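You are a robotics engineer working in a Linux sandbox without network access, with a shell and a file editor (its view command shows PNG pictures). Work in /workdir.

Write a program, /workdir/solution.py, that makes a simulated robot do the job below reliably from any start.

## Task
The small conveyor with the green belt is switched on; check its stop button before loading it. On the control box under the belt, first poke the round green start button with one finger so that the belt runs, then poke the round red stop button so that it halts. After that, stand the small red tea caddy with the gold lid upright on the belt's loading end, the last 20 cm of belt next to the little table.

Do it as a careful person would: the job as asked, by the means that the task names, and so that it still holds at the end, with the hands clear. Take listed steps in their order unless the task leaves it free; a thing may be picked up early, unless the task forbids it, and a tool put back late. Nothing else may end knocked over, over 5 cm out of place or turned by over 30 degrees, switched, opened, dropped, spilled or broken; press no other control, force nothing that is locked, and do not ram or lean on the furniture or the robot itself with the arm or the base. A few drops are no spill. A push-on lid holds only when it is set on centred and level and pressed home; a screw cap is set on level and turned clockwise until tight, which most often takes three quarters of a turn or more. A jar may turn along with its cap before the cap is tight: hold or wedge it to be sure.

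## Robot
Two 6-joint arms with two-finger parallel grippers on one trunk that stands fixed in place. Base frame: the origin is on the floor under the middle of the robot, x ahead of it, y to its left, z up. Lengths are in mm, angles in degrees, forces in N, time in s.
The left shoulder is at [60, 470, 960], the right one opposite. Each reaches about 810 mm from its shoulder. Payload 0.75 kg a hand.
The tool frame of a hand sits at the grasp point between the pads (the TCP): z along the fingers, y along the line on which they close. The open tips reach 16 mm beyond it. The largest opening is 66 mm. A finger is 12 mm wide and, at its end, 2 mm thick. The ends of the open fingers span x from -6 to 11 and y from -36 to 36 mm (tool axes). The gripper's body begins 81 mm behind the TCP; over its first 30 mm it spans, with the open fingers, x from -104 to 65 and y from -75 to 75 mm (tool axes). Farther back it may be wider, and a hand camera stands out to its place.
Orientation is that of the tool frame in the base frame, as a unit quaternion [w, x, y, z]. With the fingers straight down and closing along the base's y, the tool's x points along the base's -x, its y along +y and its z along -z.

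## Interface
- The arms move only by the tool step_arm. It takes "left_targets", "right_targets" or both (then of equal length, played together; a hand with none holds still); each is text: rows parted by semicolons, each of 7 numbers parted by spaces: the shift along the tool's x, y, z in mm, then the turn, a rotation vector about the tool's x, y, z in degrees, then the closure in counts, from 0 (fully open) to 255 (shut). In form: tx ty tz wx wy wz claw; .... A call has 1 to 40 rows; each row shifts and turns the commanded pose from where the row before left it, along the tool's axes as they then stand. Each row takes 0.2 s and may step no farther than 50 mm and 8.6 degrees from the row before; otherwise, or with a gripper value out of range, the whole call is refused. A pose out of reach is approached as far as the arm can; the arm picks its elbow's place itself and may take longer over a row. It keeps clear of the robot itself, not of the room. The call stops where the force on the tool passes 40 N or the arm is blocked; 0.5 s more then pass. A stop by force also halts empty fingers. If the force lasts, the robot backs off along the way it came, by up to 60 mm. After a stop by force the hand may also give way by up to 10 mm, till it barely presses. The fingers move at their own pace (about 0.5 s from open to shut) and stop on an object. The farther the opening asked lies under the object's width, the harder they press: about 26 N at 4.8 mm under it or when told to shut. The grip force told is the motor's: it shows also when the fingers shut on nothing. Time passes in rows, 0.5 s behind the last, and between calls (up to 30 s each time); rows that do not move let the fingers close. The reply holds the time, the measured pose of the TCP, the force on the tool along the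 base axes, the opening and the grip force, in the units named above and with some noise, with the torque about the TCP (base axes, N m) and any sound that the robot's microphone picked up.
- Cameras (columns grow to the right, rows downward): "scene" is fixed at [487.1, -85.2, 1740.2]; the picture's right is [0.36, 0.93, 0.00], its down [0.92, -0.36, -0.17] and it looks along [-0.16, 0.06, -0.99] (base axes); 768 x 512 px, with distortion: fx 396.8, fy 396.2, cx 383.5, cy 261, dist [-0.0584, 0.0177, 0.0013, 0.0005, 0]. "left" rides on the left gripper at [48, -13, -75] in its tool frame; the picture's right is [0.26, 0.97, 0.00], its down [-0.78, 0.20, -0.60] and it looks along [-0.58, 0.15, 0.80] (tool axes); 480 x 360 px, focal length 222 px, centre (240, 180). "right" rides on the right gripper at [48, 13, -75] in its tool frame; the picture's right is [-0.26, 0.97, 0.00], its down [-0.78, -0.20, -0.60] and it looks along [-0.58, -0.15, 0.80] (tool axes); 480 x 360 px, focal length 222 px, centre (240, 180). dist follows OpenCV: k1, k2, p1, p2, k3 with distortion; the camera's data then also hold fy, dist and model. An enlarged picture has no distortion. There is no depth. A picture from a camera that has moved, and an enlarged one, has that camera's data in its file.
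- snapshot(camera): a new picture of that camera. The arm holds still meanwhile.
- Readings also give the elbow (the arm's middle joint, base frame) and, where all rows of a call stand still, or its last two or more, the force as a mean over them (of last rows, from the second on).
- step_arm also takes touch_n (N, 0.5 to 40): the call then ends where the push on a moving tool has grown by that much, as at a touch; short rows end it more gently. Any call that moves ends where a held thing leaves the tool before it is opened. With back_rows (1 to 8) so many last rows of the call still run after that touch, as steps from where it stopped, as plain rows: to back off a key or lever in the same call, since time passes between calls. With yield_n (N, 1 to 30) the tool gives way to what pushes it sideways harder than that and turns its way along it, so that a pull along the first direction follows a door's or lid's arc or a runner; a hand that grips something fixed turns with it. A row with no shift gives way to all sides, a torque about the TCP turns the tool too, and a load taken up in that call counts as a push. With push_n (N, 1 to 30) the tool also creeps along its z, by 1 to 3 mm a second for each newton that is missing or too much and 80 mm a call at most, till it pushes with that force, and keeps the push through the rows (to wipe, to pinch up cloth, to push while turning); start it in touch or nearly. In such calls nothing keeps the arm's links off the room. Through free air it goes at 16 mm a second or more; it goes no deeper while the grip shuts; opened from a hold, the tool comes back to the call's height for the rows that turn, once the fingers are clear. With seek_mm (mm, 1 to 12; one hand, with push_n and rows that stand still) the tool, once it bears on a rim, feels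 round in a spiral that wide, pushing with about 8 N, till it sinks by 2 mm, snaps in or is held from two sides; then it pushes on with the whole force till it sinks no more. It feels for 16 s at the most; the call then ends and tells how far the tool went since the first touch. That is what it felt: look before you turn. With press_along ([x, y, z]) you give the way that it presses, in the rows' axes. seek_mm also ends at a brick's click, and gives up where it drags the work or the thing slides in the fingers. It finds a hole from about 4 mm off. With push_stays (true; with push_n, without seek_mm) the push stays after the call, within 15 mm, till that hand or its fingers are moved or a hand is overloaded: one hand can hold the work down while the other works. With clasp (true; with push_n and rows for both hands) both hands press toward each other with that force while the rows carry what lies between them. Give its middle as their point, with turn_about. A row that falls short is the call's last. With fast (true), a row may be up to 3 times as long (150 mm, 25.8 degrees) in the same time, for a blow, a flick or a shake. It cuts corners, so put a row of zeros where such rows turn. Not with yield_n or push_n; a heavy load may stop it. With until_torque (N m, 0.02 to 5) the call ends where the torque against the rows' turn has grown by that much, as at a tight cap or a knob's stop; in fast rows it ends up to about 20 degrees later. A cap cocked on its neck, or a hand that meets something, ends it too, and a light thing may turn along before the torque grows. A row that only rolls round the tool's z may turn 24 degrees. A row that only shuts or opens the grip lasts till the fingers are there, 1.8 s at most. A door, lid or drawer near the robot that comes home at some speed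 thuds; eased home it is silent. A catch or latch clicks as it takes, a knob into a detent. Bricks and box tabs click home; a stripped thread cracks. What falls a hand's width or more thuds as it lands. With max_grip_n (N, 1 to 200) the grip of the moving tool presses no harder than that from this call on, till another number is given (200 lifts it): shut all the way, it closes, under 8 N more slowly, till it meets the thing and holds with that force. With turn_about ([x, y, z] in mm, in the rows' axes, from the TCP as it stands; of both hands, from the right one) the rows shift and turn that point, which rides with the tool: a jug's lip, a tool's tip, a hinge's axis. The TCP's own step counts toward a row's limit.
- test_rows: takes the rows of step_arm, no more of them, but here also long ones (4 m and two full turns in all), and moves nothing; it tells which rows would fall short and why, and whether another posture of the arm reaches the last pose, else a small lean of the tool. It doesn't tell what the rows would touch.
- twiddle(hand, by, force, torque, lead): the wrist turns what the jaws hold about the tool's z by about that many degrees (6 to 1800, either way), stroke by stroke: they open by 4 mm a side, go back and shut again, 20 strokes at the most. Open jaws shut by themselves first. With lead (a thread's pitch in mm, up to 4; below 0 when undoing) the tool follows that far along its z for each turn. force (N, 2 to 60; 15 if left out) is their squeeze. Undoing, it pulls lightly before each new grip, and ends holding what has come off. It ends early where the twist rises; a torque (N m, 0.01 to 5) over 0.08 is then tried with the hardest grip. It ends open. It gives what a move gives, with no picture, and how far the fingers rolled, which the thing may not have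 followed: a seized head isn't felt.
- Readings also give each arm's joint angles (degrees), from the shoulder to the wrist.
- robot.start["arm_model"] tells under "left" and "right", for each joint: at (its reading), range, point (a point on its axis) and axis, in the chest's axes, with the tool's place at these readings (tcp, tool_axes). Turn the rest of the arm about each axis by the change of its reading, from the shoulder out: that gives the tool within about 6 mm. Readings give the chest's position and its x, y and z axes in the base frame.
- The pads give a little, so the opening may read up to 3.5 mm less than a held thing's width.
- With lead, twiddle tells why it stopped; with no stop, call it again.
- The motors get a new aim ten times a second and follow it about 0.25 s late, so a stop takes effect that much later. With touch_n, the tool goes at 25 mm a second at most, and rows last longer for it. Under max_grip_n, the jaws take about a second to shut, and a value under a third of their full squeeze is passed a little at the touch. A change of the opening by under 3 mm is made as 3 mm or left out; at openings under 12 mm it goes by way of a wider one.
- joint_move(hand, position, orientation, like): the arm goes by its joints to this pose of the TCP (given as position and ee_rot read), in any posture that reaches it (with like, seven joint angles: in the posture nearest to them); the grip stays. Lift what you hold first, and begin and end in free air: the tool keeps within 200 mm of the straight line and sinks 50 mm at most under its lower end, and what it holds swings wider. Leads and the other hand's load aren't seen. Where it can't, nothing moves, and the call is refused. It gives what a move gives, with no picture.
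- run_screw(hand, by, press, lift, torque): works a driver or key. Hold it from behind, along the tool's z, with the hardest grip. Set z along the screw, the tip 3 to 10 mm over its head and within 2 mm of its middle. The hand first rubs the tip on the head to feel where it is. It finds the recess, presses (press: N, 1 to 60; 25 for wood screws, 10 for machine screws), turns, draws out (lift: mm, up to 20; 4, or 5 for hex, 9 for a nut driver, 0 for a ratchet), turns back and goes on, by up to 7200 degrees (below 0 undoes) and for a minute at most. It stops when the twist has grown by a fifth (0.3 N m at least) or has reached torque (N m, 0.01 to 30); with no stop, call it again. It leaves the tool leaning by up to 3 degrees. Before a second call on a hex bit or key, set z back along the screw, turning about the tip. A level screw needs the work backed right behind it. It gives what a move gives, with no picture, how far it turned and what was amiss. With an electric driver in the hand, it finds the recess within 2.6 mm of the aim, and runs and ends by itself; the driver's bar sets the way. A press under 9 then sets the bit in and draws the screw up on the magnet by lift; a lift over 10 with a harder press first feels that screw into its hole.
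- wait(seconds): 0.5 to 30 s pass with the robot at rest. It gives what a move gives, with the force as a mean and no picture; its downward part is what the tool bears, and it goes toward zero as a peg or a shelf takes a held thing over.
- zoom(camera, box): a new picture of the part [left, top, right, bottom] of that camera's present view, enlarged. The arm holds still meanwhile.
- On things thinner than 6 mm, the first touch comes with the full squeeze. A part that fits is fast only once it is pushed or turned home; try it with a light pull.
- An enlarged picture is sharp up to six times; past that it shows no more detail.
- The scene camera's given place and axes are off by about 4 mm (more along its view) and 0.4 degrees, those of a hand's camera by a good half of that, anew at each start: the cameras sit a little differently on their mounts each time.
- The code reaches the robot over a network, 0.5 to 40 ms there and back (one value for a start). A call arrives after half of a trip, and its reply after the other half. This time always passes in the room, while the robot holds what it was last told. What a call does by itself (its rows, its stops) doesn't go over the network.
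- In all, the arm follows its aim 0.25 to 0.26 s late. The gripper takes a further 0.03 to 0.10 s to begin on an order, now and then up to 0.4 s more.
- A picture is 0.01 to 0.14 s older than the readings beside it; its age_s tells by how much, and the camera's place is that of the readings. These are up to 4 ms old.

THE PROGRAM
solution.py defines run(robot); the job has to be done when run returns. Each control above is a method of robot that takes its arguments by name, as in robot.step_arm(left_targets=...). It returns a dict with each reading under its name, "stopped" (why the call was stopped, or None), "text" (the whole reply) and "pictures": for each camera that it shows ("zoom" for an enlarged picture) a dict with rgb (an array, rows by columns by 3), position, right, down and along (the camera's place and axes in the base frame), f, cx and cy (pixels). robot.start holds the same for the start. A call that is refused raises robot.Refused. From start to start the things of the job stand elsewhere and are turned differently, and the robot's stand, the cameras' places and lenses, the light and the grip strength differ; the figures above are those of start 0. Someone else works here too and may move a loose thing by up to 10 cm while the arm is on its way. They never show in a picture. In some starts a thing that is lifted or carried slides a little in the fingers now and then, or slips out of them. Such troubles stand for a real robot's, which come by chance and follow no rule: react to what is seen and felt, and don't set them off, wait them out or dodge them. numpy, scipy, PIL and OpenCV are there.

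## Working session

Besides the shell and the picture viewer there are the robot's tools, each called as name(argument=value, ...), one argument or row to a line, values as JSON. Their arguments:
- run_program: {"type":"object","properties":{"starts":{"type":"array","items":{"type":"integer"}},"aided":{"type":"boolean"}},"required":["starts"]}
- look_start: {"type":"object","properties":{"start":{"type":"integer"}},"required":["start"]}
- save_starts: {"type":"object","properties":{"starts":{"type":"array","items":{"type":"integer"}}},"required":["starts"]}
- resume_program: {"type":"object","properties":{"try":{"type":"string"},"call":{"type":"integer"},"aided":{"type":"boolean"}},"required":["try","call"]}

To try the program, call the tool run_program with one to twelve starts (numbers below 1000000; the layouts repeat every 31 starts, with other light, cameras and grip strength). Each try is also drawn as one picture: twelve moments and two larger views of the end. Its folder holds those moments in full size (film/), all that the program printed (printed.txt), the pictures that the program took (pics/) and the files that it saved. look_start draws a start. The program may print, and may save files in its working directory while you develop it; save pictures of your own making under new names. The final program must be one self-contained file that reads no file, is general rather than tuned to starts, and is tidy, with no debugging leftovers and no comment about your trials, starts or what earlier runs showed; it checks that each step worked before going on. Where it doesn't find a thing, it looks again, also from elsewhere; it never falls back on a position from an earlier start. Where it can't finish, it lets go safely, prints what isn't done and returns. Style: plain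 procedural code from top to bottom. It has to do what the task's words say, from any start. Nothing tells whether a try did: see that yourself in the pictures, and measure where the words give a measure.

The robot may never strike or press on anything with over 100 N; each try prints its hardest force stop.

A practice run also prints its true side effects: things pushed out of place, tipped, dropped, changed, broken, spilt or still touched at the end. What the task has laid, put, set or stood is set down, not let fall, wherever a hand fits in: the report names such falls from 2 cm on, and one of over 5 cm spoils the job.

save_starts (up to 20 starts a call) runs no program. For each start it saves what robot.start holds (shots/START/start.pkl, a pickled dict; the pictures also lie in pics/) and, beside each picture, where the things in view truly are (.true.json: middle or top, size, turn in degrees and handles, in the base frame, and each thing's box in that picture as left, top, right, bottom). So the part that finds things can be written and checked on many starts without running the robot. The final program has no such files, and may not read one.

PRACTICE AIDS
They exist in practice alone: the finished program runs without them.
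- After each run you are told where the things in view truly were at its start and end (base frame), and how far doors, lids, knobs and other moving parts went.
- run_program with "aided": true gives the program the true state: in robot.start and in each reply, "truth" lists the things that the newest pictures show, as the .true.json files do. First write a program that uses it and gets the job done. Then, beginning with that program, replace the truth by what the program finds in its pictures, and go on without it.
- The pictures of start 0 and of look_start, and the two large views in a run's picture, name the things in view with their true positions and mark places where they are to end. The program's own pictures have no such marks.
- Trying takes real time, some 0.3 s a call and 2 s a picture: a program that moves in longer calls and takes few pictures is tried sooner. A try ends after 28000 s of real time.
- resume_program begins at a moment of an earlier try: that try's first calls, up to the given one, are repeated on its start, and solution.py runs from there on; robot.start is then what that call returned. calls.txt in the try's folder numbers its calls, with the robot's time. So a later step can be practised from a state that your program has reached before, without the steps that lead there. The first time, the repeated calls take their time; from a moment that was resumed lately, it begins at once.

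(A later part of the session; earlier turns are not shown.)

run_program(
  starts=[346,347,348,349,350,351,352,353,354,355,356,357],
  aided=false,
)

```text
start 346: the program ran to its end; ended at 145 s after 148 calls; force stops 0; side effects: none; picture: runs/024_start346/film.png
truly, at the start (base frame, mm): date coder start button middle [469.0, -150.0, 708.0], slid to -0.0 (shut 0.0, open 5.0); date coder stop button middle [469.0, -200.0, 708.0], slid to -0.0 (shut 0.0, open 5.0); small tea caddy middle [508.0, 221.0, 818.0], turned -73.0 degrees; date coder infeed top [670.0, -120.0, 800.0], turned -90.0 degrees; date coder power switch middle [463.0, -80.0, 700.0], turned to 90.0 degrees (shut 0.0, open 90.0); packed tea box middle [730.0, 210.0, 830.0], turned -177.0 degrees
truly, at the end (base frame, mm): date coder start button middle [469.0, -150.0, 708.0], slid to -0.0 (shut 0.0, open 5.0); date coder stop button middle [469.0, -200.0, 708.0], slid to -0.0 (shut 0.0, open 5.0); small tea caddy middle [643.0, -92.0, 818.0], turned -119.0 degrees; date coder infeed top [670.0, -120.0, 800.0], turned -90.0 degrees; ink cartridge middle [480.0, -660.0, 832.0], turned -90.0 degrees
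truly, parts that move: date coder start button slides from 0 (shut) to 5 (open) mm: -0 at the start, -0 to 5 on the way, -0 at the end; date coder stop button slides from 0 (shut) to 5 (open) mm: -0 at the start, -0 to 5 on the way, -0 at the end; date coder power switch turns from 0 (shut) to 90 (open) degrees: 90 at the start, 90 to 90 on the way, 90 at the end
Done: the belt ran and stopped, and the red caddy stands on its loading end.

start 347: the program ran to its end; ended at 104 s after 107 calls; force stops 0; side effects: none; picture: runs/024_start347/film.png
truly, at the start (base frame, mm): date coder start button middle [418.0, -200.0, 708.0], slid to -0.0 (shut 0.0, open 5.0); date coder stop button middle [418.0, -250.0, 708.0], slid to -0.0 (shut 0.0, open 5.0); small tea caddy middle [389.0, 99.0, 818.0], turned 130.0 degrees; date coder infeed top [620.0, -170.0, 800.0], turned -90.0 degrees; date coder power switch middle [413.0, -130.0, 700.0], turned to 90.0 degrees (shut 0.0, open 90.0); ink cartridge middle [430.0, -710.0, 832.0], turned -90.0 degrees; small tea caddy middle [551.0, 300.0, 818.0], turned 90.0 degrees
truly, at the end (base frame, mm): date coder start button middle [418.0, -200.0, 708.0], slid to -0.0 (shut 0.0, open 5.0); date coder stop button middle [418.0, -250.0, 708.0], slid to -0.0 (shut 0.0, open 5.0); small tea caddy middle [641.0, -145.0, 818.0], turned 100.0 degrees; date coder infeed top [620.0, -170.0, 800.0], turned -90.0 degrees; ink cartridge middle [430.0, -710.0, 832.0], turned -90.0 degrees; small tea caddy middle [551.0, 300.0, 818.0], turned 90.0 degrees; packed tea box middle [680.0, 505.0, 830.0], turned 177.0 degrees
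truly, parts that move: date coder start button slides from 0 (shut) to 5 (open) mm: -0 at the start, -0 to 5 on the way, -0 at the end; date coder stop button slides from 0 (shut) to 5 (open) mm: -0 at the start, -0 to 5 on the way, -0 at the end; date coder power switch turns from 0 (shut) to 90 (open) degrees: 90 at the start, 90 to 90 on the way, 90 at the end
Done: the belt ran and stopped, and the red caddy stands on its loading end.

start 348: the program ran to its end; ended at 167 s after 177 calls; force stops 0; side effects: none; picture: runs/024_start348/film.png
truly, at the start (base frame, mm): date coder start button middle [418.0, -200.0, 708.0], slid to -0.0 (shut 0.0, open 5.0); date coder stop button middle [418.0, -250.0, 708.0], slid to -0.0 (shut 0.0, open 5.0); small tea caddy middle [565.0, 171.0, 818.0], turned -114.0 degrees; date coder infeed top [620.0, -170.0, 800.0], turned -90.0 degrees; date coder power switch middle [413.0, -130.0, 700.0], turned to 90.0 degrees (shut 0.0, open 90.0); small tea caddy middle [491.0, 300.0, 818.0], turned 90.0 degrees; packed tea box middle [680.0, 160.0, 830.0], turned -177.0 degrees; ink cartridge middle [430.0, -710.0, 832.0], turned -90.0 degrees; packed tea box middle [680.0, 275.0, 830.0], turned -180.0 degrees
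truly, at the end (base frame, mm): date coder start button middle [418.0, -200.0, 708.0], slid to -0.0 (shut 0.0, open 5.0); date coder stop button middle [418.0, -250.0, 708.0], slid to -0.0 (shut 0.0, open 5.0); small tea caddy middle [632.0, -143.0, 818.0], turned -148.0 degrees; date coder infeed top [620.0, -170.0, 800.0], turned -90.0 degrees; ink cartridge middle [430.0, -710.0, 832.0], turned -90.0 degrees; small tea caddy middle [491.0, 300.0, 818.0], turned 90.0 degrees
truly, parts that move: date coder start button slides from 0 (shut) to 5 (open) mm: -0 at the start, -0 to 5 on the way, -0 at the end; date coder stop button slides from 0 (shut) to 5 (open) mm: -0 at the start, -0 to 5 on the way, -0 at the end; date coder power switch turns from 0 (shut) to 90 (open) degrees: 90 at the start, 90 to 90 on the way, 90 at the end
Done: the belt ran and stopped, and the red caddy stands on its loading end.

start 349: the program ran to its end; ended at 140 s after 148 calls; force stops 0; side effects: none; picture: runs/024_start349/film.png
truly, at the start (base frame, mm): date coder start button middle [418.0, -200.0, 708.0], slid to -0.0 (shut 0.0, open 5.0); date coder stop button middle [418.0, -250.0, 708.0], slid to -0.0 (shut 0.0, open 5.0); small tea caddy middle [563.0, 248.0, 818.0], turned 24.0 degrees; date coder infeed top [620.0, -170.0, 800.0], turned -90.0 degrees; date coder power switch middle [413.0, -130.0, 700.0], turned to 90.0 degrees (shut 0.0, open 90.0); packed tea box middle [680.0, 160.0, 830.0], turned -177.0 degrees
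truly, at the end (base frame, mm): date coder start button middle [418.0, -200.0, 708.0], slid to -0.0 (shut 0.0, open 5.0); date coder stop button middle [418.0, -250.0, 708.0], slid to -0.0 (shut 0.0, open 5.0); small tea caddy middle [634.0, -144.0, 818.0], turned -21.0 degrees; date coder infeed top [620.0, -170.0, 800.0], turned -90.0 degrees; small tea caddy middle [440.0, 424.0, 818.0], turned 90.0 degrees; ink cartridge middle [430.0, -710.0, 832.0], turned -90.0 degrees; packed tea box middle [680.0, 505.0, 830.0], turned 177.0 degrees
truly, parts that move: date coder start button slides from 0 (shut) to 5 (open) mm: -0 at the start, -0 to 5 on the way, -0 at the end; date coder stop button slides from 0 (shut) to 5 (open) mm: -0 at the start, -0 to 5 on the way, -0 at the end; date coder power switch turns from 0 (shut) to 90 (open) degrees: 90 at the start, 90 to 90 on the way, 90 at the end
Done: the belt ran and stopped, and the red caddy stands on its loading end.

start 350: the program ran to its end; ended at 136 s after 147 calls; force stops 0; side effects: none; picture: runs/024_start350/film.png
truly, at the start (base frame, mm): date coder start button middle [419.0, -200.0, 708.0], slid to -0.0 (shut 0.0, open 5.0); date coder stop button middle [419.0, -250.0, 708.0], slid to -0.0 (shut 0.0, open 5.0); small tea caddy middle [478.0, 355.0, 818.0], turned -129.0 degrees; date coder infeed top [620.0, -170.0, 800.0], turned -90.0 degrees; date coder power switch middle [413.0, -130.0, 700.0], turned to 90.0 degrees (shut 0.0, open 90.0)
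truly, at the end (base frame, mm): date coder start button middle [419.0, -200.0, 708.0], slid to -0.0 (shut 0.0, open 5.0); date coder stop button middle [419.0, -250.0, 708.0], slid to -0.0 (shut 0.0, open 5.0); small tea caddy middle [626.0, -141.0, 818.0], turned -179.0 degrees; date coder infeed top [620.0, -170.0, 800.0], turned -90.0 degrees; small tea caddy middle [440.0, 448.0, 818.0], turned 90.0 degrees; ink cartridge middle [430.0, -710.0, 832.0], turned -90.0 degrees; packed tea box middle [680.0, 505.0, 830.0], turned 177.0 degrees
truly, parts that move: date coder start button slides from 0 (shut) to 5 (open) mm: -0 at the start, -0 to 5 on the way, -0 at the end; date coder stop button slides from 0 (shut) to 5 (open) mm: -0 at the start, -0 to 5 on the way, -0 at the end; date coder power switch turns from 0 (shut) to 90 (open) degrees: 90 at the start, 90 to 90 on the way, 90 at the end
Done: the belt ran and stopped, and the red caddy stands on its loading end.

start 351: the program ran to its end; ended at 95 s after 99 calls; force stops 0; side effects: none; picture: runs/024_start351/film.png
truly, at the start (base frame, mm): date coder start button middle [418.0, -200.0, 708.0], slid to -0.0 (shut 0.0, open 5.0); date coder stop button middle [418.0, -250.0, 708.0], slid to -0.0 (shut 0.0, open 5.0); small tea caddy middle [394.0, 112.0, 818.0], turned 173.0 degrees; date coder infeed top [620.0, -170.0, 800.0], turned -90.0 degrees; date coder power switch middle [413.0, -130.0, 700.0], turned to 90.0 degrees (shut 0.0, open 90.0); small tea caddy middle [344.0, 300.0, 818.0], turned 90.0 degrees; ink cartridge middle [430.0, -710.0, 832.0], turned -90.0 degrees; packed tea box middle [680.0, 160.0, 830.0], turned -177.0 degrees; packed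 tea box middle [680.0, 275.0, 830.0], turned -180.0 degrees
truly, at the end (base frame, mm): date coder start button middle [418.0, -200.0, 708.0], slid to -0.0 (shut 0.0, open 5.0); date coder stop button middle [418.0, -250.0, 708.0], slid to -0.0 (shut 0.0, open 5.0); small tea caddy middle [637.0, -136.0, 818.0], turned 141.0 degrees; date coder infeed top [620.0, -170.0, 800.0], turned -90.0 degrees; small tea caddy middle [344.0, 300.0, 818.0], turned 90.0 degrees; ink cartridge middle [430.0, -710.0, 832.0], turned -90.0 degrees; packed tea box middle [680.0, 505.0, 830.0], turned 177.0 degrees
truly, parts that move: date coder start button slides from 0 (shut) to 5 (open) mm: -0 at the start, -0 to 5 on the way, -0 at the end; date coder stop button slides from 0 (shut) to 5 (open) mm: -0 at the start, -0 to 5 on the way, -0 at the end; date coder power switch turns from 0 (shut) to 90 (open) degrees: 90 at the start, 90 to 90 on the way, 90 at the end
Done: the belt ran and stopped, and the red caddy stands on its loading end.

start 352: the program ran to its end; ended at 137 s after 151 calls; force stops 0; side effects: none; picture: runs/024_start352/film.png
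truly, at the start (base frame, mm): date coder start button middle [468.0, -150.0, 708.0], slid to -0.0 (shut 0.0, open 5.0); date coder stop button middle [468.0, -200.0, 708.0], slid to -0.0 (shut 0.0, open 5.0); small tea caddy middle [390.0, 246.0, 818.0], turned 69.0 degrees; date coder infeed top [670.0, -120.0, 800.0], turned -90.0 degrees; date coder power switch middle [463.0, -80.0, 700.0], turned to 90.0 degrees (shut 0.0, open 90.0); small tea caddy middle [490.0, 407.0, 818.0], turned 90.0 degrees
truly, at the end (base frame, mm): date coder start button middle [468.0, -150.0, 708.0], slid to -0.0 (shut 0.0, open 5.0); date coder stop button middle [468.0, -200.0, 708.0], slid to -0.0 (shut 0.0, open 5.0); small tea caddy middle [646.0, -91.0, 818.0], turned 28.0 degrees; date coder infeed top [670.0, -120.0, 800.0], turned -90.0 degrees; small tea caddy middle [490.0, 407.0, 818.0], turned 90.0 degrees; ink cartridge middle [480.0, -660.0, 832.0], turned -90.0 degrees
truly, parts that move: date coder start button slides from 0 (shut) to 5 (open) mm: -0 at the start, -0 to 5 on the way, -0 at the end; date coder stop button slides from 0 (shut) to 5 (open) mm: -0 at the start, -0 to 5 on the way, -0 at the end; date coder power switch turns from 0 (shut) to 90 (open) degrees: 90 at the start, 90 to 90 on the way, 90 at the end
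Done: the belt ran and stopped, and the red caddy stands on its loading end.

start 353: the program ran to its end; ended at 130 s after 136 calls; force stops 0; side effects: none; picture: runs/024_start353/film.png
truly, at the start (base frame, mm): date coder start button middle [418.0, -100.0, 708.0], slid to -0.0 (shut 0.0, open 5.0); date coder stop button middle [418.0, -150.0, 708.0], slid to -0.0 (shut 0.0, open 5.0); small tea caddy middle [470.0, 209.0, 818.0], turned -85.0 degrees; date coder infeed top [620.0, -70.0, 800.0], turned -90.0 degrees; small tea caddy middle [359.0, 400.0, 818.0], turned 90.0 degrees; date coder power switch middle [413.0, -30.0, 700.0], turned to 90.0 degrees (shut 0.0, open 90.0); packed tea box middle [680.0, 260.0, 830.0], turned -177.0 degrees
truly, at the end (base frame, mm): date coder start button middle [418.0, -100.0, 708.0], slid to -0.0 (shut 0.0, open 5.0); date coder stop button middle [418.0, -150.0, 708.0], slid to -0.0 (shut 0.0, open 5.0); small tea caddy middle [624.0, -40.0, 818.0], turned -129.0 degrees; date coder infeed top [620.0, -70.0, 800.0], turned -90.0 degrees; small tea caddy middle [359.0, 400.0, 818.0], turned 90.0 degrees; ink cartridge middle [430.0, -610.0, 832.0], turned -90.0 degrees; packed tea box middle [680.0, 490.0, 830.0], turned -177.0 degrees
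truly, parts that move: date coder start button slides from 0 (shut) to 5 (open) mm: -0 at the start, -0 to 5 on the way, -0 at the end; date coder stop button slides from 0 (shut) to 5 (open) mm: -0 at the start, -0 to 5 on the way, -0 at the end; date coder power switch turns from 0 (shut) to 90 (open) degrees: 90 at the start, 90 to 90 on the way, 90 at the end
Done: the belt ran and stopped, and the red caddy stands on its loading end.

start 354: the program ran to its end; ended at 181 s after 184 calls; force stops 0; side effects: none; picture: runs/024_start354/film.png
truly, at the start (base frame, mm): date coder start button middle [418.0, -200.0, 708.0], slid to -0.0 (shut 0.0, open 5.0); date coder stop button middle [418.0, -250.0, 708.0], slid to -0.0 (shut 0.0, open 5.0); small tea caddy middle [534.0, 100.0, 818.0], turned 51.0 degrees; date coder infeed top [620.0, -170.0, 800.0], turned -90.0 degrees; small tea caddy middle [440.0, 247.0, 818.0], turned 90.0 degrees; date coder power switch middle [413.0, -130.0, 700.0], turned to 90.0 degrees (shut 0.0, open 90.0); ink cartridge middle [430.0, -710.0, 832.0], turned -90.0 degrees; packed tea box middle [680.0, 160.0, 830.0], turned -177.0 degrees
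truly, at the end (base frame, mm): date coder start button middle [418.0, -200.0, 708.0], slid to -0.0 (shut 0.0, open 5.0); date coder stop button middle [418.0, -250.0, 708.0], slid to -0.0 (shut 0.0, open 5.0); small tea caddy middle [637.0, -147.0, 818.0], turned 17.0 degrees; date coder infeed top [620.0, -170.0, 800.0], turned -90.0 degrees; small tea caddy middle [440.0, 247.0, 818.0], turned 90.0 degrees
truly, parts that move: date coder start button slides from 0 (shut) to 5 (open) mm: -0 at the start, -0 to 5 on the way, -0 at the end; date coder stop button slides from 0 (shut) to 5 (open) mm: -0 at the start, -0 to 5 on the way, -0 at the end; date coder power switch turns from 0 (shut) to 90 (open) degrees: 90 at the start, 90 to 90 on the way, 90 at the end
Done: the belt ran and stopped, and the red caddy stands on its loading end.

start 355: the program ran to its end; ended at 157 s after 167 calls; force stops 0; side effects: none; picture: runs/024_start355/film.png
truly, at the start (base frame, mm): date coder start button middle [418.0, -200.0, 708.0], slid to -0.0 (shut 0.0, open 5.0); date coder stop button middle [418.0, -250.0, 708.0], slid to -0.0 (shut 0.0, open 5.0); small tea caddy middle [428.0, 264.0, 818.0], turned -35.0 degrees; date coder infeed top [620.0, -170.0, 800.0], turned -90.0 degrees; date coder power switch middle [413.0, -130.0, 700.0], turned to 90.0 degrees (shut 0.0, open 90.0); packed tea box middle [680.0, 160.0, 830.0], turned -177.0 degrees; ink cartridge middle [430.0, -710.0, 832.0], turned -90.0 degrees; small tea caddy middle [440.0, 388.0, 818.0], turned 90.0 degrees; packed tea box middle [680.0, 275.0, 830.0], turned -180.0 degrees
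truly, at the end (base frame, mm): date coder start button middle [418.0, -200.0, 708.0], slid to -0.0 (shut 0.0, open 5.0); date coder stop button middle [418.0, -250.0, 708.0], slid to -0.0 (shut 0.0, open 5.0); small tea caddy middle [642.0, -142.0, 818.0], turned -78.0 degrees; date coder infeed top [620.0, -170.0, 800.0], turned -90.0 degrees; small tea caddy middle [440.0, 388.0, 818.0], turned 90.0 degrees; ink cartridge middle [430.0, -710.0, 832.0], turned -90.0 degrees; packed tea box middle [680.0, 505.0, 830.0], turned 177.0 degrees
truly, parts that move: date coder start button slides from 0 (shut) to 5 (open) mm: -0 at the start, -0 to 5 on the way, -0 at the end; date coder stop button slides from 0 (shut) to 5 (open) mm: -0 at the start, -0 to 5 on the way, -0 at the end; date coder power switch turns from 0 (shut) to 90 (open) degrees: 90 at the start, 90 to 90 on the way, 90 at the end
Done: the belt ran and stopped, and the red caddy stands on its loading end.

start 356: the program ran to its end; ended at 106 s after 106 calls; force stops 0; side effects: none; picture: runs/024_start356/film.png
truly, at the start (base frame, mm): date coder start button middle [468.0, -150.0, 708.0], slid to -0.0 (shut 0.0, open 5.0); date coder stop button middle [468.0, -200.0, 708.0], slid to -0.0 (shut 0.0, open 5.0); small tea caddy middle [374.0, 173.0, 818.0], turned -86.0 degrees; date coder infeed top [670.0, -120.0, 800.0], turned -90.0 degrees; date coder power switch middle [463.0, -80.0, 700.0], turned to 90.0 degrees (shut 0.0, open 90.0); small tea caddy middle [490.0, 385.0, 818.0], turned 90.0 degrees
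truly, at the end (base frame, mm): date coder start button middle [468.0, -150.0, 708.0], slid to -0.0 (shut 0.0, open 5.0); date coder stop button middle [468.0, -200.0, 708.0], slid to -0.0 (shut 0.0, open 5.0); small tea caddy middle [667.0, -89.0, 818.0], turned -118.0 degrees; date coder infeed top [670.0, -120.0, 800.0], turned -90.0 degrees; ink cartridge middle [480.0, -660.0, 832.0], turned -90.0 degrees; small tea caddy middle [490.0, 385.0, 818.0], turned 90.0 degrees
truly, parts that move: date coder start button slides from 0 (shut) to 5 (open) mm: -0 at the start, -0 to 5 on the way, -0 at the end; date coder stop button slides from 0 (shut) to 5 (open) mm: -0 at the start, -0 to 5 on the way, -0 at the end; date coder power switch turns from 0 (shut) to 90 (open) degrees: 90 at the start, 90 to 90 on the way, 90 at the end
Done: the belt ran and stopped, and the red caddy stands on its loading end.

start 357: the program ran to its end; ended at 138 s after 145 calls; force stops 0; side effects: none; picture: runs/024_start357/film.png
truly, at the start (base frame, mm): date coder start button middle [468.0, -150.0, 708.0], slid to -0.0 (shut 0.0, open 5.0); date coder stop button middle [468.0, -200.0, 708.0], slid to -0.0 (shut 0.0, open 5.0); small tea caddy middle [381.0, 222.0, 818.0], turned 16.0 degrees; date coder infeed top [670.0, -120.0, 800.0], turned -90.0 degrees; date coder power switch middle [463.0, -80.0, 700.0], turned to 90.0 degrees (shut 0.0, open 90.0); small tea caddy middle [490.0, 399.0, 818.0], turned 90.0 degrees; ink cartridge middle [480.0, -660.0, 832.0], turned -90.0 degrees; packed tea box middle [730.0, 210.0, 830.0], turned -177.0 degrees
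truly, at the end (base frame, mm): date coder start button middle [468.0, -150.0, 708.0], slid to -0.0 (shut 0.0, open 5.0); date coder stop button middle [468.0, -200.0, 708.0], slid to -0.0 (shut 0.0, open 5.0); small tea caddy middle [645.0, -90.0, 818.0], turned -19.0 degrees; date coder infeed top [670.0, -120.0, 800.0], turned -90.0 degrees; ink cartridge middle [480.0, -660.0, 832.0], turned -90.0 degrees; small tea caddy middle [490.0, 399.0, 818.0], turned 90.0 degrees
truly, parts that move: date coder start button slides from 0 (shut) to 5 (open) mm: -0 at the start, -0 to 5 on the way, -0 at the end; date coder stop button slides from 0 (shut) to 5 (open) mm: -0 at the start, -0 to 5 on the way, -0 at the end; date coder power switch turns from 0 (shut) to 90 (open) degrees: 90 at the start, 90 to 90 on the way, 90 at the end
Done: the belt ran and stopped, and the red caddy stands on its loading end.
```

run_program(
  starts=[358,359,360,361,362,363,364,365,366,367,368,369],
  aided=false,
)

```text
start 358: the program ran to its end; ended at 161 s after 174 calls; force stops 0; side effects: none; picture: runs/025_start358/film.png
truly, at the start (base frame, mm): date coder start button middle [468.0, -150.0, 708.0], slid to -0.0 (shut 0.0, open 5.0); date coder stop button middle [468.0, -200.0, 708.0], slid to -0.0 (shut 0.0, open 5.0); small tea caddy middle [566.0, 399.0, 818.0], turned -82.0 degrees; date coder infeed top [670.0, -120.0, 800.0], turned -90.0 degrees; date coder power switch middle [463.0, -80.0, 700.0], turned to 90.0 degrees (shut 0.0, open 90.0); ink cartridge middle [480.0, -660.0, 832.0], turned -90.0 degrees
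truly, at the end (base frame, mm): date coder start button middle [468.0, -150.0, 708.0], slid to -0.0 (shut 0.0, open 5.0); date coder stop button middle [468.0, -200.0, 708.0], slid to -0.0 (shut 0.0, open 5.0); small tea caddy middle [653.0, -87.0, 818.0], turned -131.0 degrees; date coder infeed top [670.0, -120.0, 800.0], turned -90.0 degrees; small tea caddy middle [490.0, 523.0, 818.0], turned 90.0 degrees; ink cartridge middle [480.0, -660.0, 832.0], turned -90.0 degrees
truly, parts that move: date coder start button slides from 0 (shut) to 5 (open) mm: -0 at the start, -0 to 5 on the way, -0 at the end; date coder stop button slides from 0 (shut) to 5 (open) mm: -0 at the start, -0 to 5 on the way, -0 at the end; date coder power switch turns from 0 (shut) to 90 (open) degrees: 90 at the start, 90 to 90 on the way, 90 at the end
Done: the belt ran and stopped, and the red caddy stands on its loading end.

start 359: the program ran to its end; ended at 147 s after 158 calls; force stops 0; side effects: none; picture: runs/025_start359/film.png
truly, at the start (base frame, mm): date coder start button middle [418.0, -200.0, 708.0], slid to -0.0 (shut 0.0, open 5.0); date coder stop button middle [418.0, -250.0, 708.0], slid to -0.0 (shut 0.0, open 5.0); small tea caddy middle [445.0, 227.0, 818.0], turned 3.0 degrees; date coder infeed top [620.0, -170.0, 800.0], turned -90.0 degrees; date coder power switch middle [413.0, -130.0, 700.0], turned to 90.0 degrees (shut 0.0, open 90.0); small tea caddy middle [511.0, 300.0, 818.0], turned 90.0 degrees; packed tea box middle [680.0, 160.0, 830.0], turned -177.0 degrees; ink cartridge middle [430.0, -710.0, 832.0], turned -90.0 degrees; packed tea box middle [680.0, 275.0, 830.0], turned -180.0 degrees
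truly, at the end (base frame, mm): date coder start button middle [418.0, -200.0, 708.0], slid to -0.0 (shut 0.0, open 5.0); date coder stop button middle [418.0, -250.0, 708.0], slid to -0.0 (shut 0.0, open 5.0); small tea caddy middle [636.0, -141.0, 818.0], turned -31.0 degrees; date coder infeed top [620.0, -170.0, 800.0], turned -90.0 degrees; ink cartridge middle [430.0, -710.0, 832.0], turned -90.0 degrees; small tea caddy middle [511.0, 300.0, 818.0], turned 90.0 degrees; packed tea box middle [680.0, 505.0, 830.0], turned 177.0 degrees
truly, parts that move: date coder start button slides from 0 (shut) to 5 (open) mm: -0 at the start, -0 to 5 on the way, -0 at the end; date coder stop button slides from 0 (shut) to 5 (open) mm: -0 at the start, -0 to 5 on the way, -0 at the end; date coder power switch turns from 0 (shut) to 90 (open) degrees: 90 at the start, 90 to 90 on the way, 90 at the end
Done: the belt ran and stopped, and the red caddy stands on its loading end.

start 360: the program ran to its end; ended at 208 s after 220 calls; force stops 0; side effects: none; picture: runs/025_start360/film.png
truly, at the start (base frame, mm): date coder start button middle [468.0, -150.0, 708.0], slid to -0.0 (shut 0.0, open 5.0); date coder stop button middle [468.0, -200.0, 708.0], slid to -0.0 (shut 0.0, open 5.0); small tea caddy middle [366.0, 261.0, 818.0], turned 62.0 degrees; date coder infeed top [670.0, -120.0, 800.0], turned -90.0 degrees; small tea caddy middle [382.0, 350.0, 818.0], turned 90.0 degrees; date coder power switch middle [463.0, -80.0, 700.0], turned to 90.0 degrees (shut 0.0, open 90.0); packed tea box middle [730.0, 210.0, 830.0], turned -177.0 degrees
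truly, at the end (base frame, mm): date coder start button middle [468.0, -150.0, 708.0], slid to -0.0 (shut 0.0, open 5.0); date coder stop button middle [468.0, -200.0, 708.0], slid to -0.0 (shut 0.0, open 5.0); small tea caddy middle [637.0, -88.0, 818.0], turned 7.0 degrees; date coder infeed top [670.0, -120.0, 800.0], turned -90.0 degrees; small tea caddy middle [382.0, 350.0, 818.0], turned 90.0 degrees; ink cartridge middle [480.0, -660.0, 832.0], turned -90.0 degrees
truly, parts that move: date coder start button slides from 0 (shut) to 5 (open) mm: -0 at the start, -0 to 5 on the way, -0 at the end; date coder stop button slides from 0 (shut) to 5 (open) mm: -0 at the start, -0 to 5 on the way, -0 at the end; date coder power switch turns from 0 (shut) to 90 (open) degrees: 90 at the start, 90 to 90 on the way, 90 at the end
Done: the belt ran and stopped, and the red caddy stands on its loading end.

start 361: the program ran to its end; ended at 150 s after 160 calls; force stops 0; side effects: none; picture: runs/025_start361/film.png
truly, at the start (base frame, mm): date coder start button middle [468.0, -150.0, 708.0], slid to -0.0 (shut 0.0, open 5.0); date coder stop button middle [468.0, -200.0, 708.0], slid to -0.0 (shut 0.0, open 5.0); small tea caddy middle [624.0, 160.0, 818.0], turned 95.0 degrees; date coder infeed top [670.0, -120.0, 800.0], turned -90.0 degrees; date coder power switch middle [463.0, -80.0, 700.0], turned to 90.0 degrees (shut 0.0, open 90.0); ink cartridge middle [480.0, -660.0, 832.0], turned -90.0 degrees
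truly, at the end (base frame, mm): date coder start button middle [468.0, -150.0, 708.0], slid to -0.0 (shut 0.0, open 5.0); date coder stop button middle [468.0, -200.0, 708.0], slid to -0.0 (shut 0.0, open 5.0); small tea caddy middle [644.0, -94.0, 818.0], turned 50.0 degrees; date coder infeed top [670.0, -120.0, 800.0], turned -90.0 degrees; ink cartridge middle [480.0, -660.0, 832.0], turned -90.0 degrees; small tea caddy middle [548.0, 350.0, 818.0], turned 90.0 degrees
truly, parts that move: date coder start button slides from 0 (shut) to 5 (open) mm: -0 at the start, -0 to 5 on the way, -0 at the end; date coder stop button slides from 0 (shut) to 5 (open) mm: -0 at the start, -0 to 5 on the way, -0 at the end; date coder power switch turns from 0 (shut) to 90 (open) degrees: 90 at the start, 90 to 90 on the way, 90 at the end
Done: the belt ran and stopped, and the red caddy stands on its loading end.

start 362: the program ran to its end; ended at 134 s after 142 calls; force stops 0; side effects: none; picture: runs/025_start362/film.png
truly, at the start (base frame, mm): date coder start button middle [418.0, -150.0, 708.0], slid to -0.0 (shut 0.0, open 5.0); date coder stop button middle [418.0, -200.0, 708.0], slid to -0.0 (shut 0.0, open 5.0); small tea caddy middle [384.0, 329.0, 818.0], turned 80.0 degrees; date coder infeed top [620.0, -120.0, 800.0], turned -90.0 degrees; date coder power switch middle [413.0, -80.0, 700.0], turned to 90.0 degrees (shut 0.0, open 90.0); ink cartridge middle [430.0, -660.0, 832.0], turned -90.0 degrees; small tea caddy middle [440.0, 413.0, 818.0], turned 90.0 degrees
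truly, at the end (base frame, mm): date coder start button middle [418.0, -150.0, 708.0], slid to -0.0 (shut 0.0, open 5.0); date coder stop button middle [418.0, -200.0, 708.0], slid to -0.0 (shut 0.0, open 5.0); small tea caddy middle [636.0, -99.0, 818.0], turned 28.0 degrees; date coder infeed top [620.0, -120.0, 800.0], turned -90.0 degrees; small tea caddy middle [440.0, 413.0, 818.0], turned 90.0 degrees; ink cartridge middle [430.0, -660.0, 832.0], turned -90.0 degrees; packed tea box middle [680.0, 555.0, 830.0], turned 177.0 degrees; packed tea box middle [680.0, 440.0, 830.0], turned -177.0 degrees
truly, parts that move: date coder start button slides from 0 (shut) to 5 (open) mm: -0 at the start, -0 to 5 on the way, -0 at the end; date coder stop button slides from 0 (shut) to 5 (open) mm: -0 at the start, -0 to 5 on the way, -0 at the end; date coder power switch turns from 0 (shut) to 90 (open) degrees: 90 at the start, 90 to 90 on the way, 90 at the end
Done: the belt ran and stopped, and the red caddy stands on its loading end.

start 363: the program ran to its end; ended at 142 s after 148 calls; force stops 0; side effects: none; picture: runs/025_start363/film.png
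truly, at the start (base frame, mm): date coder start button middle [469.0, -150.0, 708.0], slid to -0.0 (shut 0.0, open 5.0); date coder stop button middle [469.0, -200.0, 708.0], slid to -0.0 (shut 0.0, open 5.0); small tea caddy middle [550.0, 264.0, 818.0], turned 171.0 degrees; date coder infeed top [670.0, -120.0, 800.0], turned -90.0 degrees; date coder power switch middle [463.0, -80.0, 700.0], turned to 90.0 degrees (shut 0.0, open 90.0); small tea caddy middle [562.0, 350.0, 818.0], turned 90.0 degrees
truly, at the end (base frame, mm): date coder start button middle [469.0, -150.0, 708.0], slid to -0.0 (shut 0.0, open 5.0); date coder stop button middle [469.0, -200.0, 708.0], slid to -0.0 (shut 0.0, open 5.0); small tea caddy middle [652.0, -98.0, 818.0], turned 129.0 degrees; date coder infeed top [670.0, -120.0, 800.0], turned -90.0 degrees; ink cartridge middle [480.0, -660.0, 832.0], turned -90.0 degrees; small tea caddy middle [562.0, 350.0, 818.0], turned 90.0 degrees
truly, parts that move: date coder start button slides from 0 (shut) to 5 (open) mm: -0 at the start, -0 to 5 on the way, -0 at the end; date coder stop button slides from 0 (shut) to 5 (open) mm: -0 at the start, -0 to 5 on the way, -0 at the end; date coder power switch turns from 0 (shut) to 90 (open) degrees: 90 at the start, 90 to 90 on the way, 90 at the end
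Done: the belt ran and stopped, and the red caddy stands on its loading end.

start 364: the program ran to its end; ended at 176 s after 183 calls; force stops 0; side effects: caddy tipped; caddy on the floor; caddy was dropped, not set down; picture: runs/025_start364/film.png
truly, at the start (base frame, mm): date coder start button middle [418.0, -150.0, 708.0], slid to -0.0 (shut 0.0, open 5.0); date coder stop button middle [418.0, -200.0, 708.0], slid to -0.0 (shut 0.0, open 5.0); small tea caddy middle [445.0, 283.0, 818.0], turned 152.0 degrees; date coder infeed top [620.0, -120.0, 800.0], turned -90.0 degrees; date coder power switch middle [413.0, -80.0, 700.0], turned to 90.0 degrees (shut 0.0, open 90.0); ink cartridge middle [430.0, -660.0, 832.0], turned -90.0 degrees
truly, at the end (base frame, mm): 
truly, parts that move: date coder start button slides from 0 (shut) to 5 (open) mm: -0 at the start, -0 to 5 on the way, -0 at the end; date coder stop button slides from 0 (shut) to 5 (open) mm: -0 at the start, -0 to 5 on the way, -0 at the end; date coder power switch turns from 0 (shut) to 90 (open) degrees: 90 at the start, 90 to 90 on the way, 90 at the end
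Not done: the buttons are checked, but the red caddy was not found standing on the table or the belt.

start 365: the program ran to its end; ended at 101 s after 104 calls; force stops 0; side effects: none; picture: runs/025_start365/film.png
truly, at the start (base frame, mm): date coder start button middle [418.0, -200.0, 708.0], slid to -0.0 (shut 0.0, open 5.0); date coder stop button middle [418.0, -250.0, 708.0], slid to -0.0 (shut 0.0, open 5.0); small tea caddy middle [407.0, 134.0, 818.0], turned 9.0 degrees; date coder infeed top [620.0, -170.0, 800.0], turned -90.0 degrees; date coder power switch middle [413.0, -130.0, 700.0], turned to 90.0 degrees (shut 0.0, open 90.0); small tea caddy middle [440.0, 264.0, 818.0], turned 90.0 degrees; packed tea box middle [680.0, 160.0, 830.0], turned -177.0 degrees; ink cartridge middle [430.0, -710.0, 832.0], turned -90.0 degrees
truly, at the end (base frame, mm): date coder start button middle [418.0, -200.0, 708.0], slid to -0.0 (shut 0.0, open 5.0); date coder stop button middle [418.0, -250.0, 708.0], slid to -0.0 (shut 0.0, open 5.0); small tea caddy middle [639.0, -143.0, 818.0], turned -15.0 degrees; date coder infeed top [620.0, -170.0, 800.0], turned -90.0 degrees; ink cartridge middle [430.0, -710.0, 832.0], turned -90.0 degrees; small tea caddy middle [440.0, 264.0, 818.0], turned 90.0 degrees; packed tea box middle [680.0, 505.0, 830.0], turned 177.0 degrees
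truly, parts that move: date coder start button slides from 0 (shut) to 5 (open) mm: -0 at the start, -0 to 5 on the way, -0 at the end; date coder stop button slides from 0 (shut) to 5 (open) mm: -0 at the start, -0 to 5 on the way, -0 at the end; date coder power switch turns from 0 (shut) to 90 (open) degrees: 90 at the start, 90 to 90 on the way, 90 at the end
Done: the belt ran and stopped, and the red caddy stands on its loading end.

start 366: the program ran to its end; ended at 135 s after 139 calls; force stops 0; side effects: none; picture: runs/025_start366/film.png
truly, at the start (base frame, mm): date coder start button middle [418.0, -200.0, 708.0], slid to -0.0 (shut 0.0, open 5.0); date coder stop button middle [418.0, -250.0, 708.0], slid to -0.0 (shut 0.0, open 5.0); small tea caddy middle [377.0, 359.0, 818.0], turned 3.0 degrees; date coder infeed top [620.0, -170.0, 800.0], turned -90.0 degrees; date coder power switch middle [413.0, -130.0, 700.0], turned to 90.0 degrees (shut 0.0, open 90.0); packed tea box middle [680.0, 160.0, 830.0], turned -177.0 degrees; small tea caddy middle [440.0, 403.0, 818.0], turned 90.0 degrees; packed tea box middle [680.0, 275.0, 830.0], turned -180.0 degrees
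truly, at the end (base frame, mm): date coder start button middle [418.0, -200.0, 708.0], slid to -0.0 (shut 0.0, open 5.0); date coder stop button middle [418.0, -250.0, 708.0], slid to -0.0 (shut 0.0, open 5.0); small tea caddy middle [635.0, -140.0, 818.0], turned -48.0 degrees; date coder infeed top [620.0, -170.0, 800.0], turned -90.0 degrees; small tea caddy middle [440.0, 403.0, 818.0], turned 90.0 degrees; packed tea box middle [680.0, 505.0, 830.0], turned 177.0 degrees
truly, parts that move: date coder start button slides from 0 (shut) to 5 (open) mm: -0 at the start, -0 to 5 on the way, -0 at the end; date coder stop button slides from 0 (shut) to 5 (open) mm: -0 at the start, -0 to 5 on the way, -0 at the end; date coder power switch turns from 0 (shut) to 90 (open) degrees: 90 at the start, 90 to 90 on the way, 90 at the end
Done: the belt ran and stopped, and the red caddy stands on its loading end.

start 367: the program ran to its end; ended at 134 s after 143 calls; force stops 0; side effects: none; picture: runs/025_start367/film.png
truly, at the start (base frame, mm): date coder start button middle [469.0, -150.0, 708.0], slid to -0.0 (shut 0.0, open 5.0); date coder stop button middle [469.0, -200.0, 708.0], slid to -0.0 (shut 0.0, open 5.0); small tea caddy middle [455.0, 242.0, 818.0], turned 57.0 degrees; date coder infeed top [670.0, -120.0, 800.0], turned -90.0 degrees; date coder power switch middle [463.0, -80.0, 700.0], turned to 90.0 degrees (shut 0.0, open 90.0); packed tea box middle [730.0, 210.0, 830.0], turned -177.0 degrees
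truly, at the end (base frame, mm): date coder start button middle [469.0, -150.0, 708.0], slid to -0.0 (shut 0.0, open 5.0); date coder stop button middle [469.0, -200.0, 708.0], slid to -0.0 (shut 0.0, open 5.0); small tea caddy middle [640.0, -94.0, 818.0], turned 9.0 degrees; date coder infeed top [670.0, -120.0, 800.0], turned -90.0 degrees; small tea caddy middle [490.0, 462.0, 818.0], turned 90.0 degrees; ink cartridge middle [480.0, -660.0, 832.0], turned -90.0 degrees
truly, parts that move: date coder start button slides from 0 (shut) to 5 (open) mm: -0 at the start, -0 to 5 on the way, -0 at the end; date coder stop button slides from 0 (shut) to 5 (open) mm: -0 at the start, -0 to 5 on the way, -0 at the end; date coder power switch turns from 0 (shut) to 90 (open) degrees: 90 at the start, 90 to 90 on the way, 90 at the end
Done: the belt ran and stopped, and the red caddy stands on its loading end.

start 368: the program ran to its end; ended at 99 s after 106 calls; force stops 0; side effects: none; picture: runs/025_start368/film.png
truly, at the start (base frame, mm): date coder start button middle [418.0, -200.0, 708.0], slid to -0.0 (shut 0.0, open 5.0); date coder stop button middle [418.0, -250.0, 708.0], slid to -0.0 (shut 0.0, open 5.0); small tea caddy middle [407.0, 92.0, 818.0], turned -100.0 degrees; date coder infeed top [620.0, -170.0, 800.0], turned -90.0 degrees; small tea caddy middle [405.0, 300.0, 818.0], turned 90.0 degrees; date coder power switch middle [413.0, -130.0, 700.0], turned to 90.0 degrees (shut 0.0, open 90.0); packed tea box middle [680.0, 160.0, 830.0], turned -177.0 degrees; ink cartridge middle [430.0, -710.0, 832.0], turned -90.0 degrees; packed tea box middle [680.0, 275.0, 830.0], turned -180.0 degrees
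truly, at the end (base frame, mm): date coder start button middle [418.0, -200.0, 708.0], slid to -0.0 (shut 0.0, open 5.0); date coder stop button middle [418.0, -250.0, 708.0], slid to -0.0 (shut 0.0, open 5.0); small tea caddy middle [629.0, -135.0, 818.0], turned -133.0 degrees; date coder infeed top [620.0, -170.0, 800.0], turned -90.0 degrees; ink cartridge middle [430.0, -710.0, 832.0], turned -90.0 degrees; small tea caddy middle [405.0, 300.0, 818.0], turned 90.0 degrees; packed tea box middle [680.0, 505.0, 830.0], turned 177.0 degrees
truly, parts that move: date coder start button slides from 0 (shut) to 5 (open) mm: -0 at the start, -0 to 5 on the way, -0 at the end; date coder stop button slides from 0 (shut) to 5 (open) mm: -0 at the start, -0 to 5 on the way, -0 at the end; date coder power switch turns from 0 (shut) to 90 (open) degrees: 90 at the start, 90 to 90 on the way, 90 at the end
Done: the belt ran and stopped, and the red caddy stands on its loading end.

start 369: the program ran to its end; ended at 335 s after 356 calls; force stops 0; side effects: none; picture: runs/025_start369/film.png
truly, at the start (base frame, mm): date coder start button middle [469.0, -150.0, 708.0], slid to -0.0 (shut 0.0, open 5.0); date coder stop button middle [469.0, -200.0, 708.0], slid to -0.0 (shut 0.0, open 5.0); small tea caddy middle [411.0, 196.0, 818.0], turned 117.0 degrees; date coder infeed top [670.0, -120.0, 800.0], turned -90.0 degrees; small tea caddy middle [490.0, 300.0, 818.0], turned 90.0 degrees; date coder power switch middle [463.0, -80.0, 700.0], turned to 90.0 degrees (shut 0.0, open 90.0)
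truly, at the end (base frame, mm): date coder start button middle [469.0, -150.0, 708.0], slid to -0.0 (shut 0.0, open 5.0); date coder stop button middle [469.0, -200.0, 708.0], slid to -0.0 (shut 0.0, open 5.0); small tea caddy middle [595.0, -15.0, 818.0], turned 86.0 degrees; date coder infeed top [670.0, -120.0, 800.0], turned -90.0 degrees; ink cartridge middle [480.0, -660.0, 832.0], turned -90.0 degrees; small tea caddy middle [490.0, 300.0, 818.0], turned 90.0 degrees
truly, parts that move: date coder start button slides from 0 (shut) to 5 (open) mm: -0 at the start, -0 to 5 on the way, -0 at the end; date coder stop button slides from 0 (shut) to 5 (open) mm: -0 at the start, -0 to 5 on the way, -0 at the end; date coder power switch turns from 0 (shut) to 90 (open) degrees: 90 at the start, 90 to 90 on the way, 90 at the end
Not done: the buttons are checked, but the caddy could not be stood on the loading end.
```

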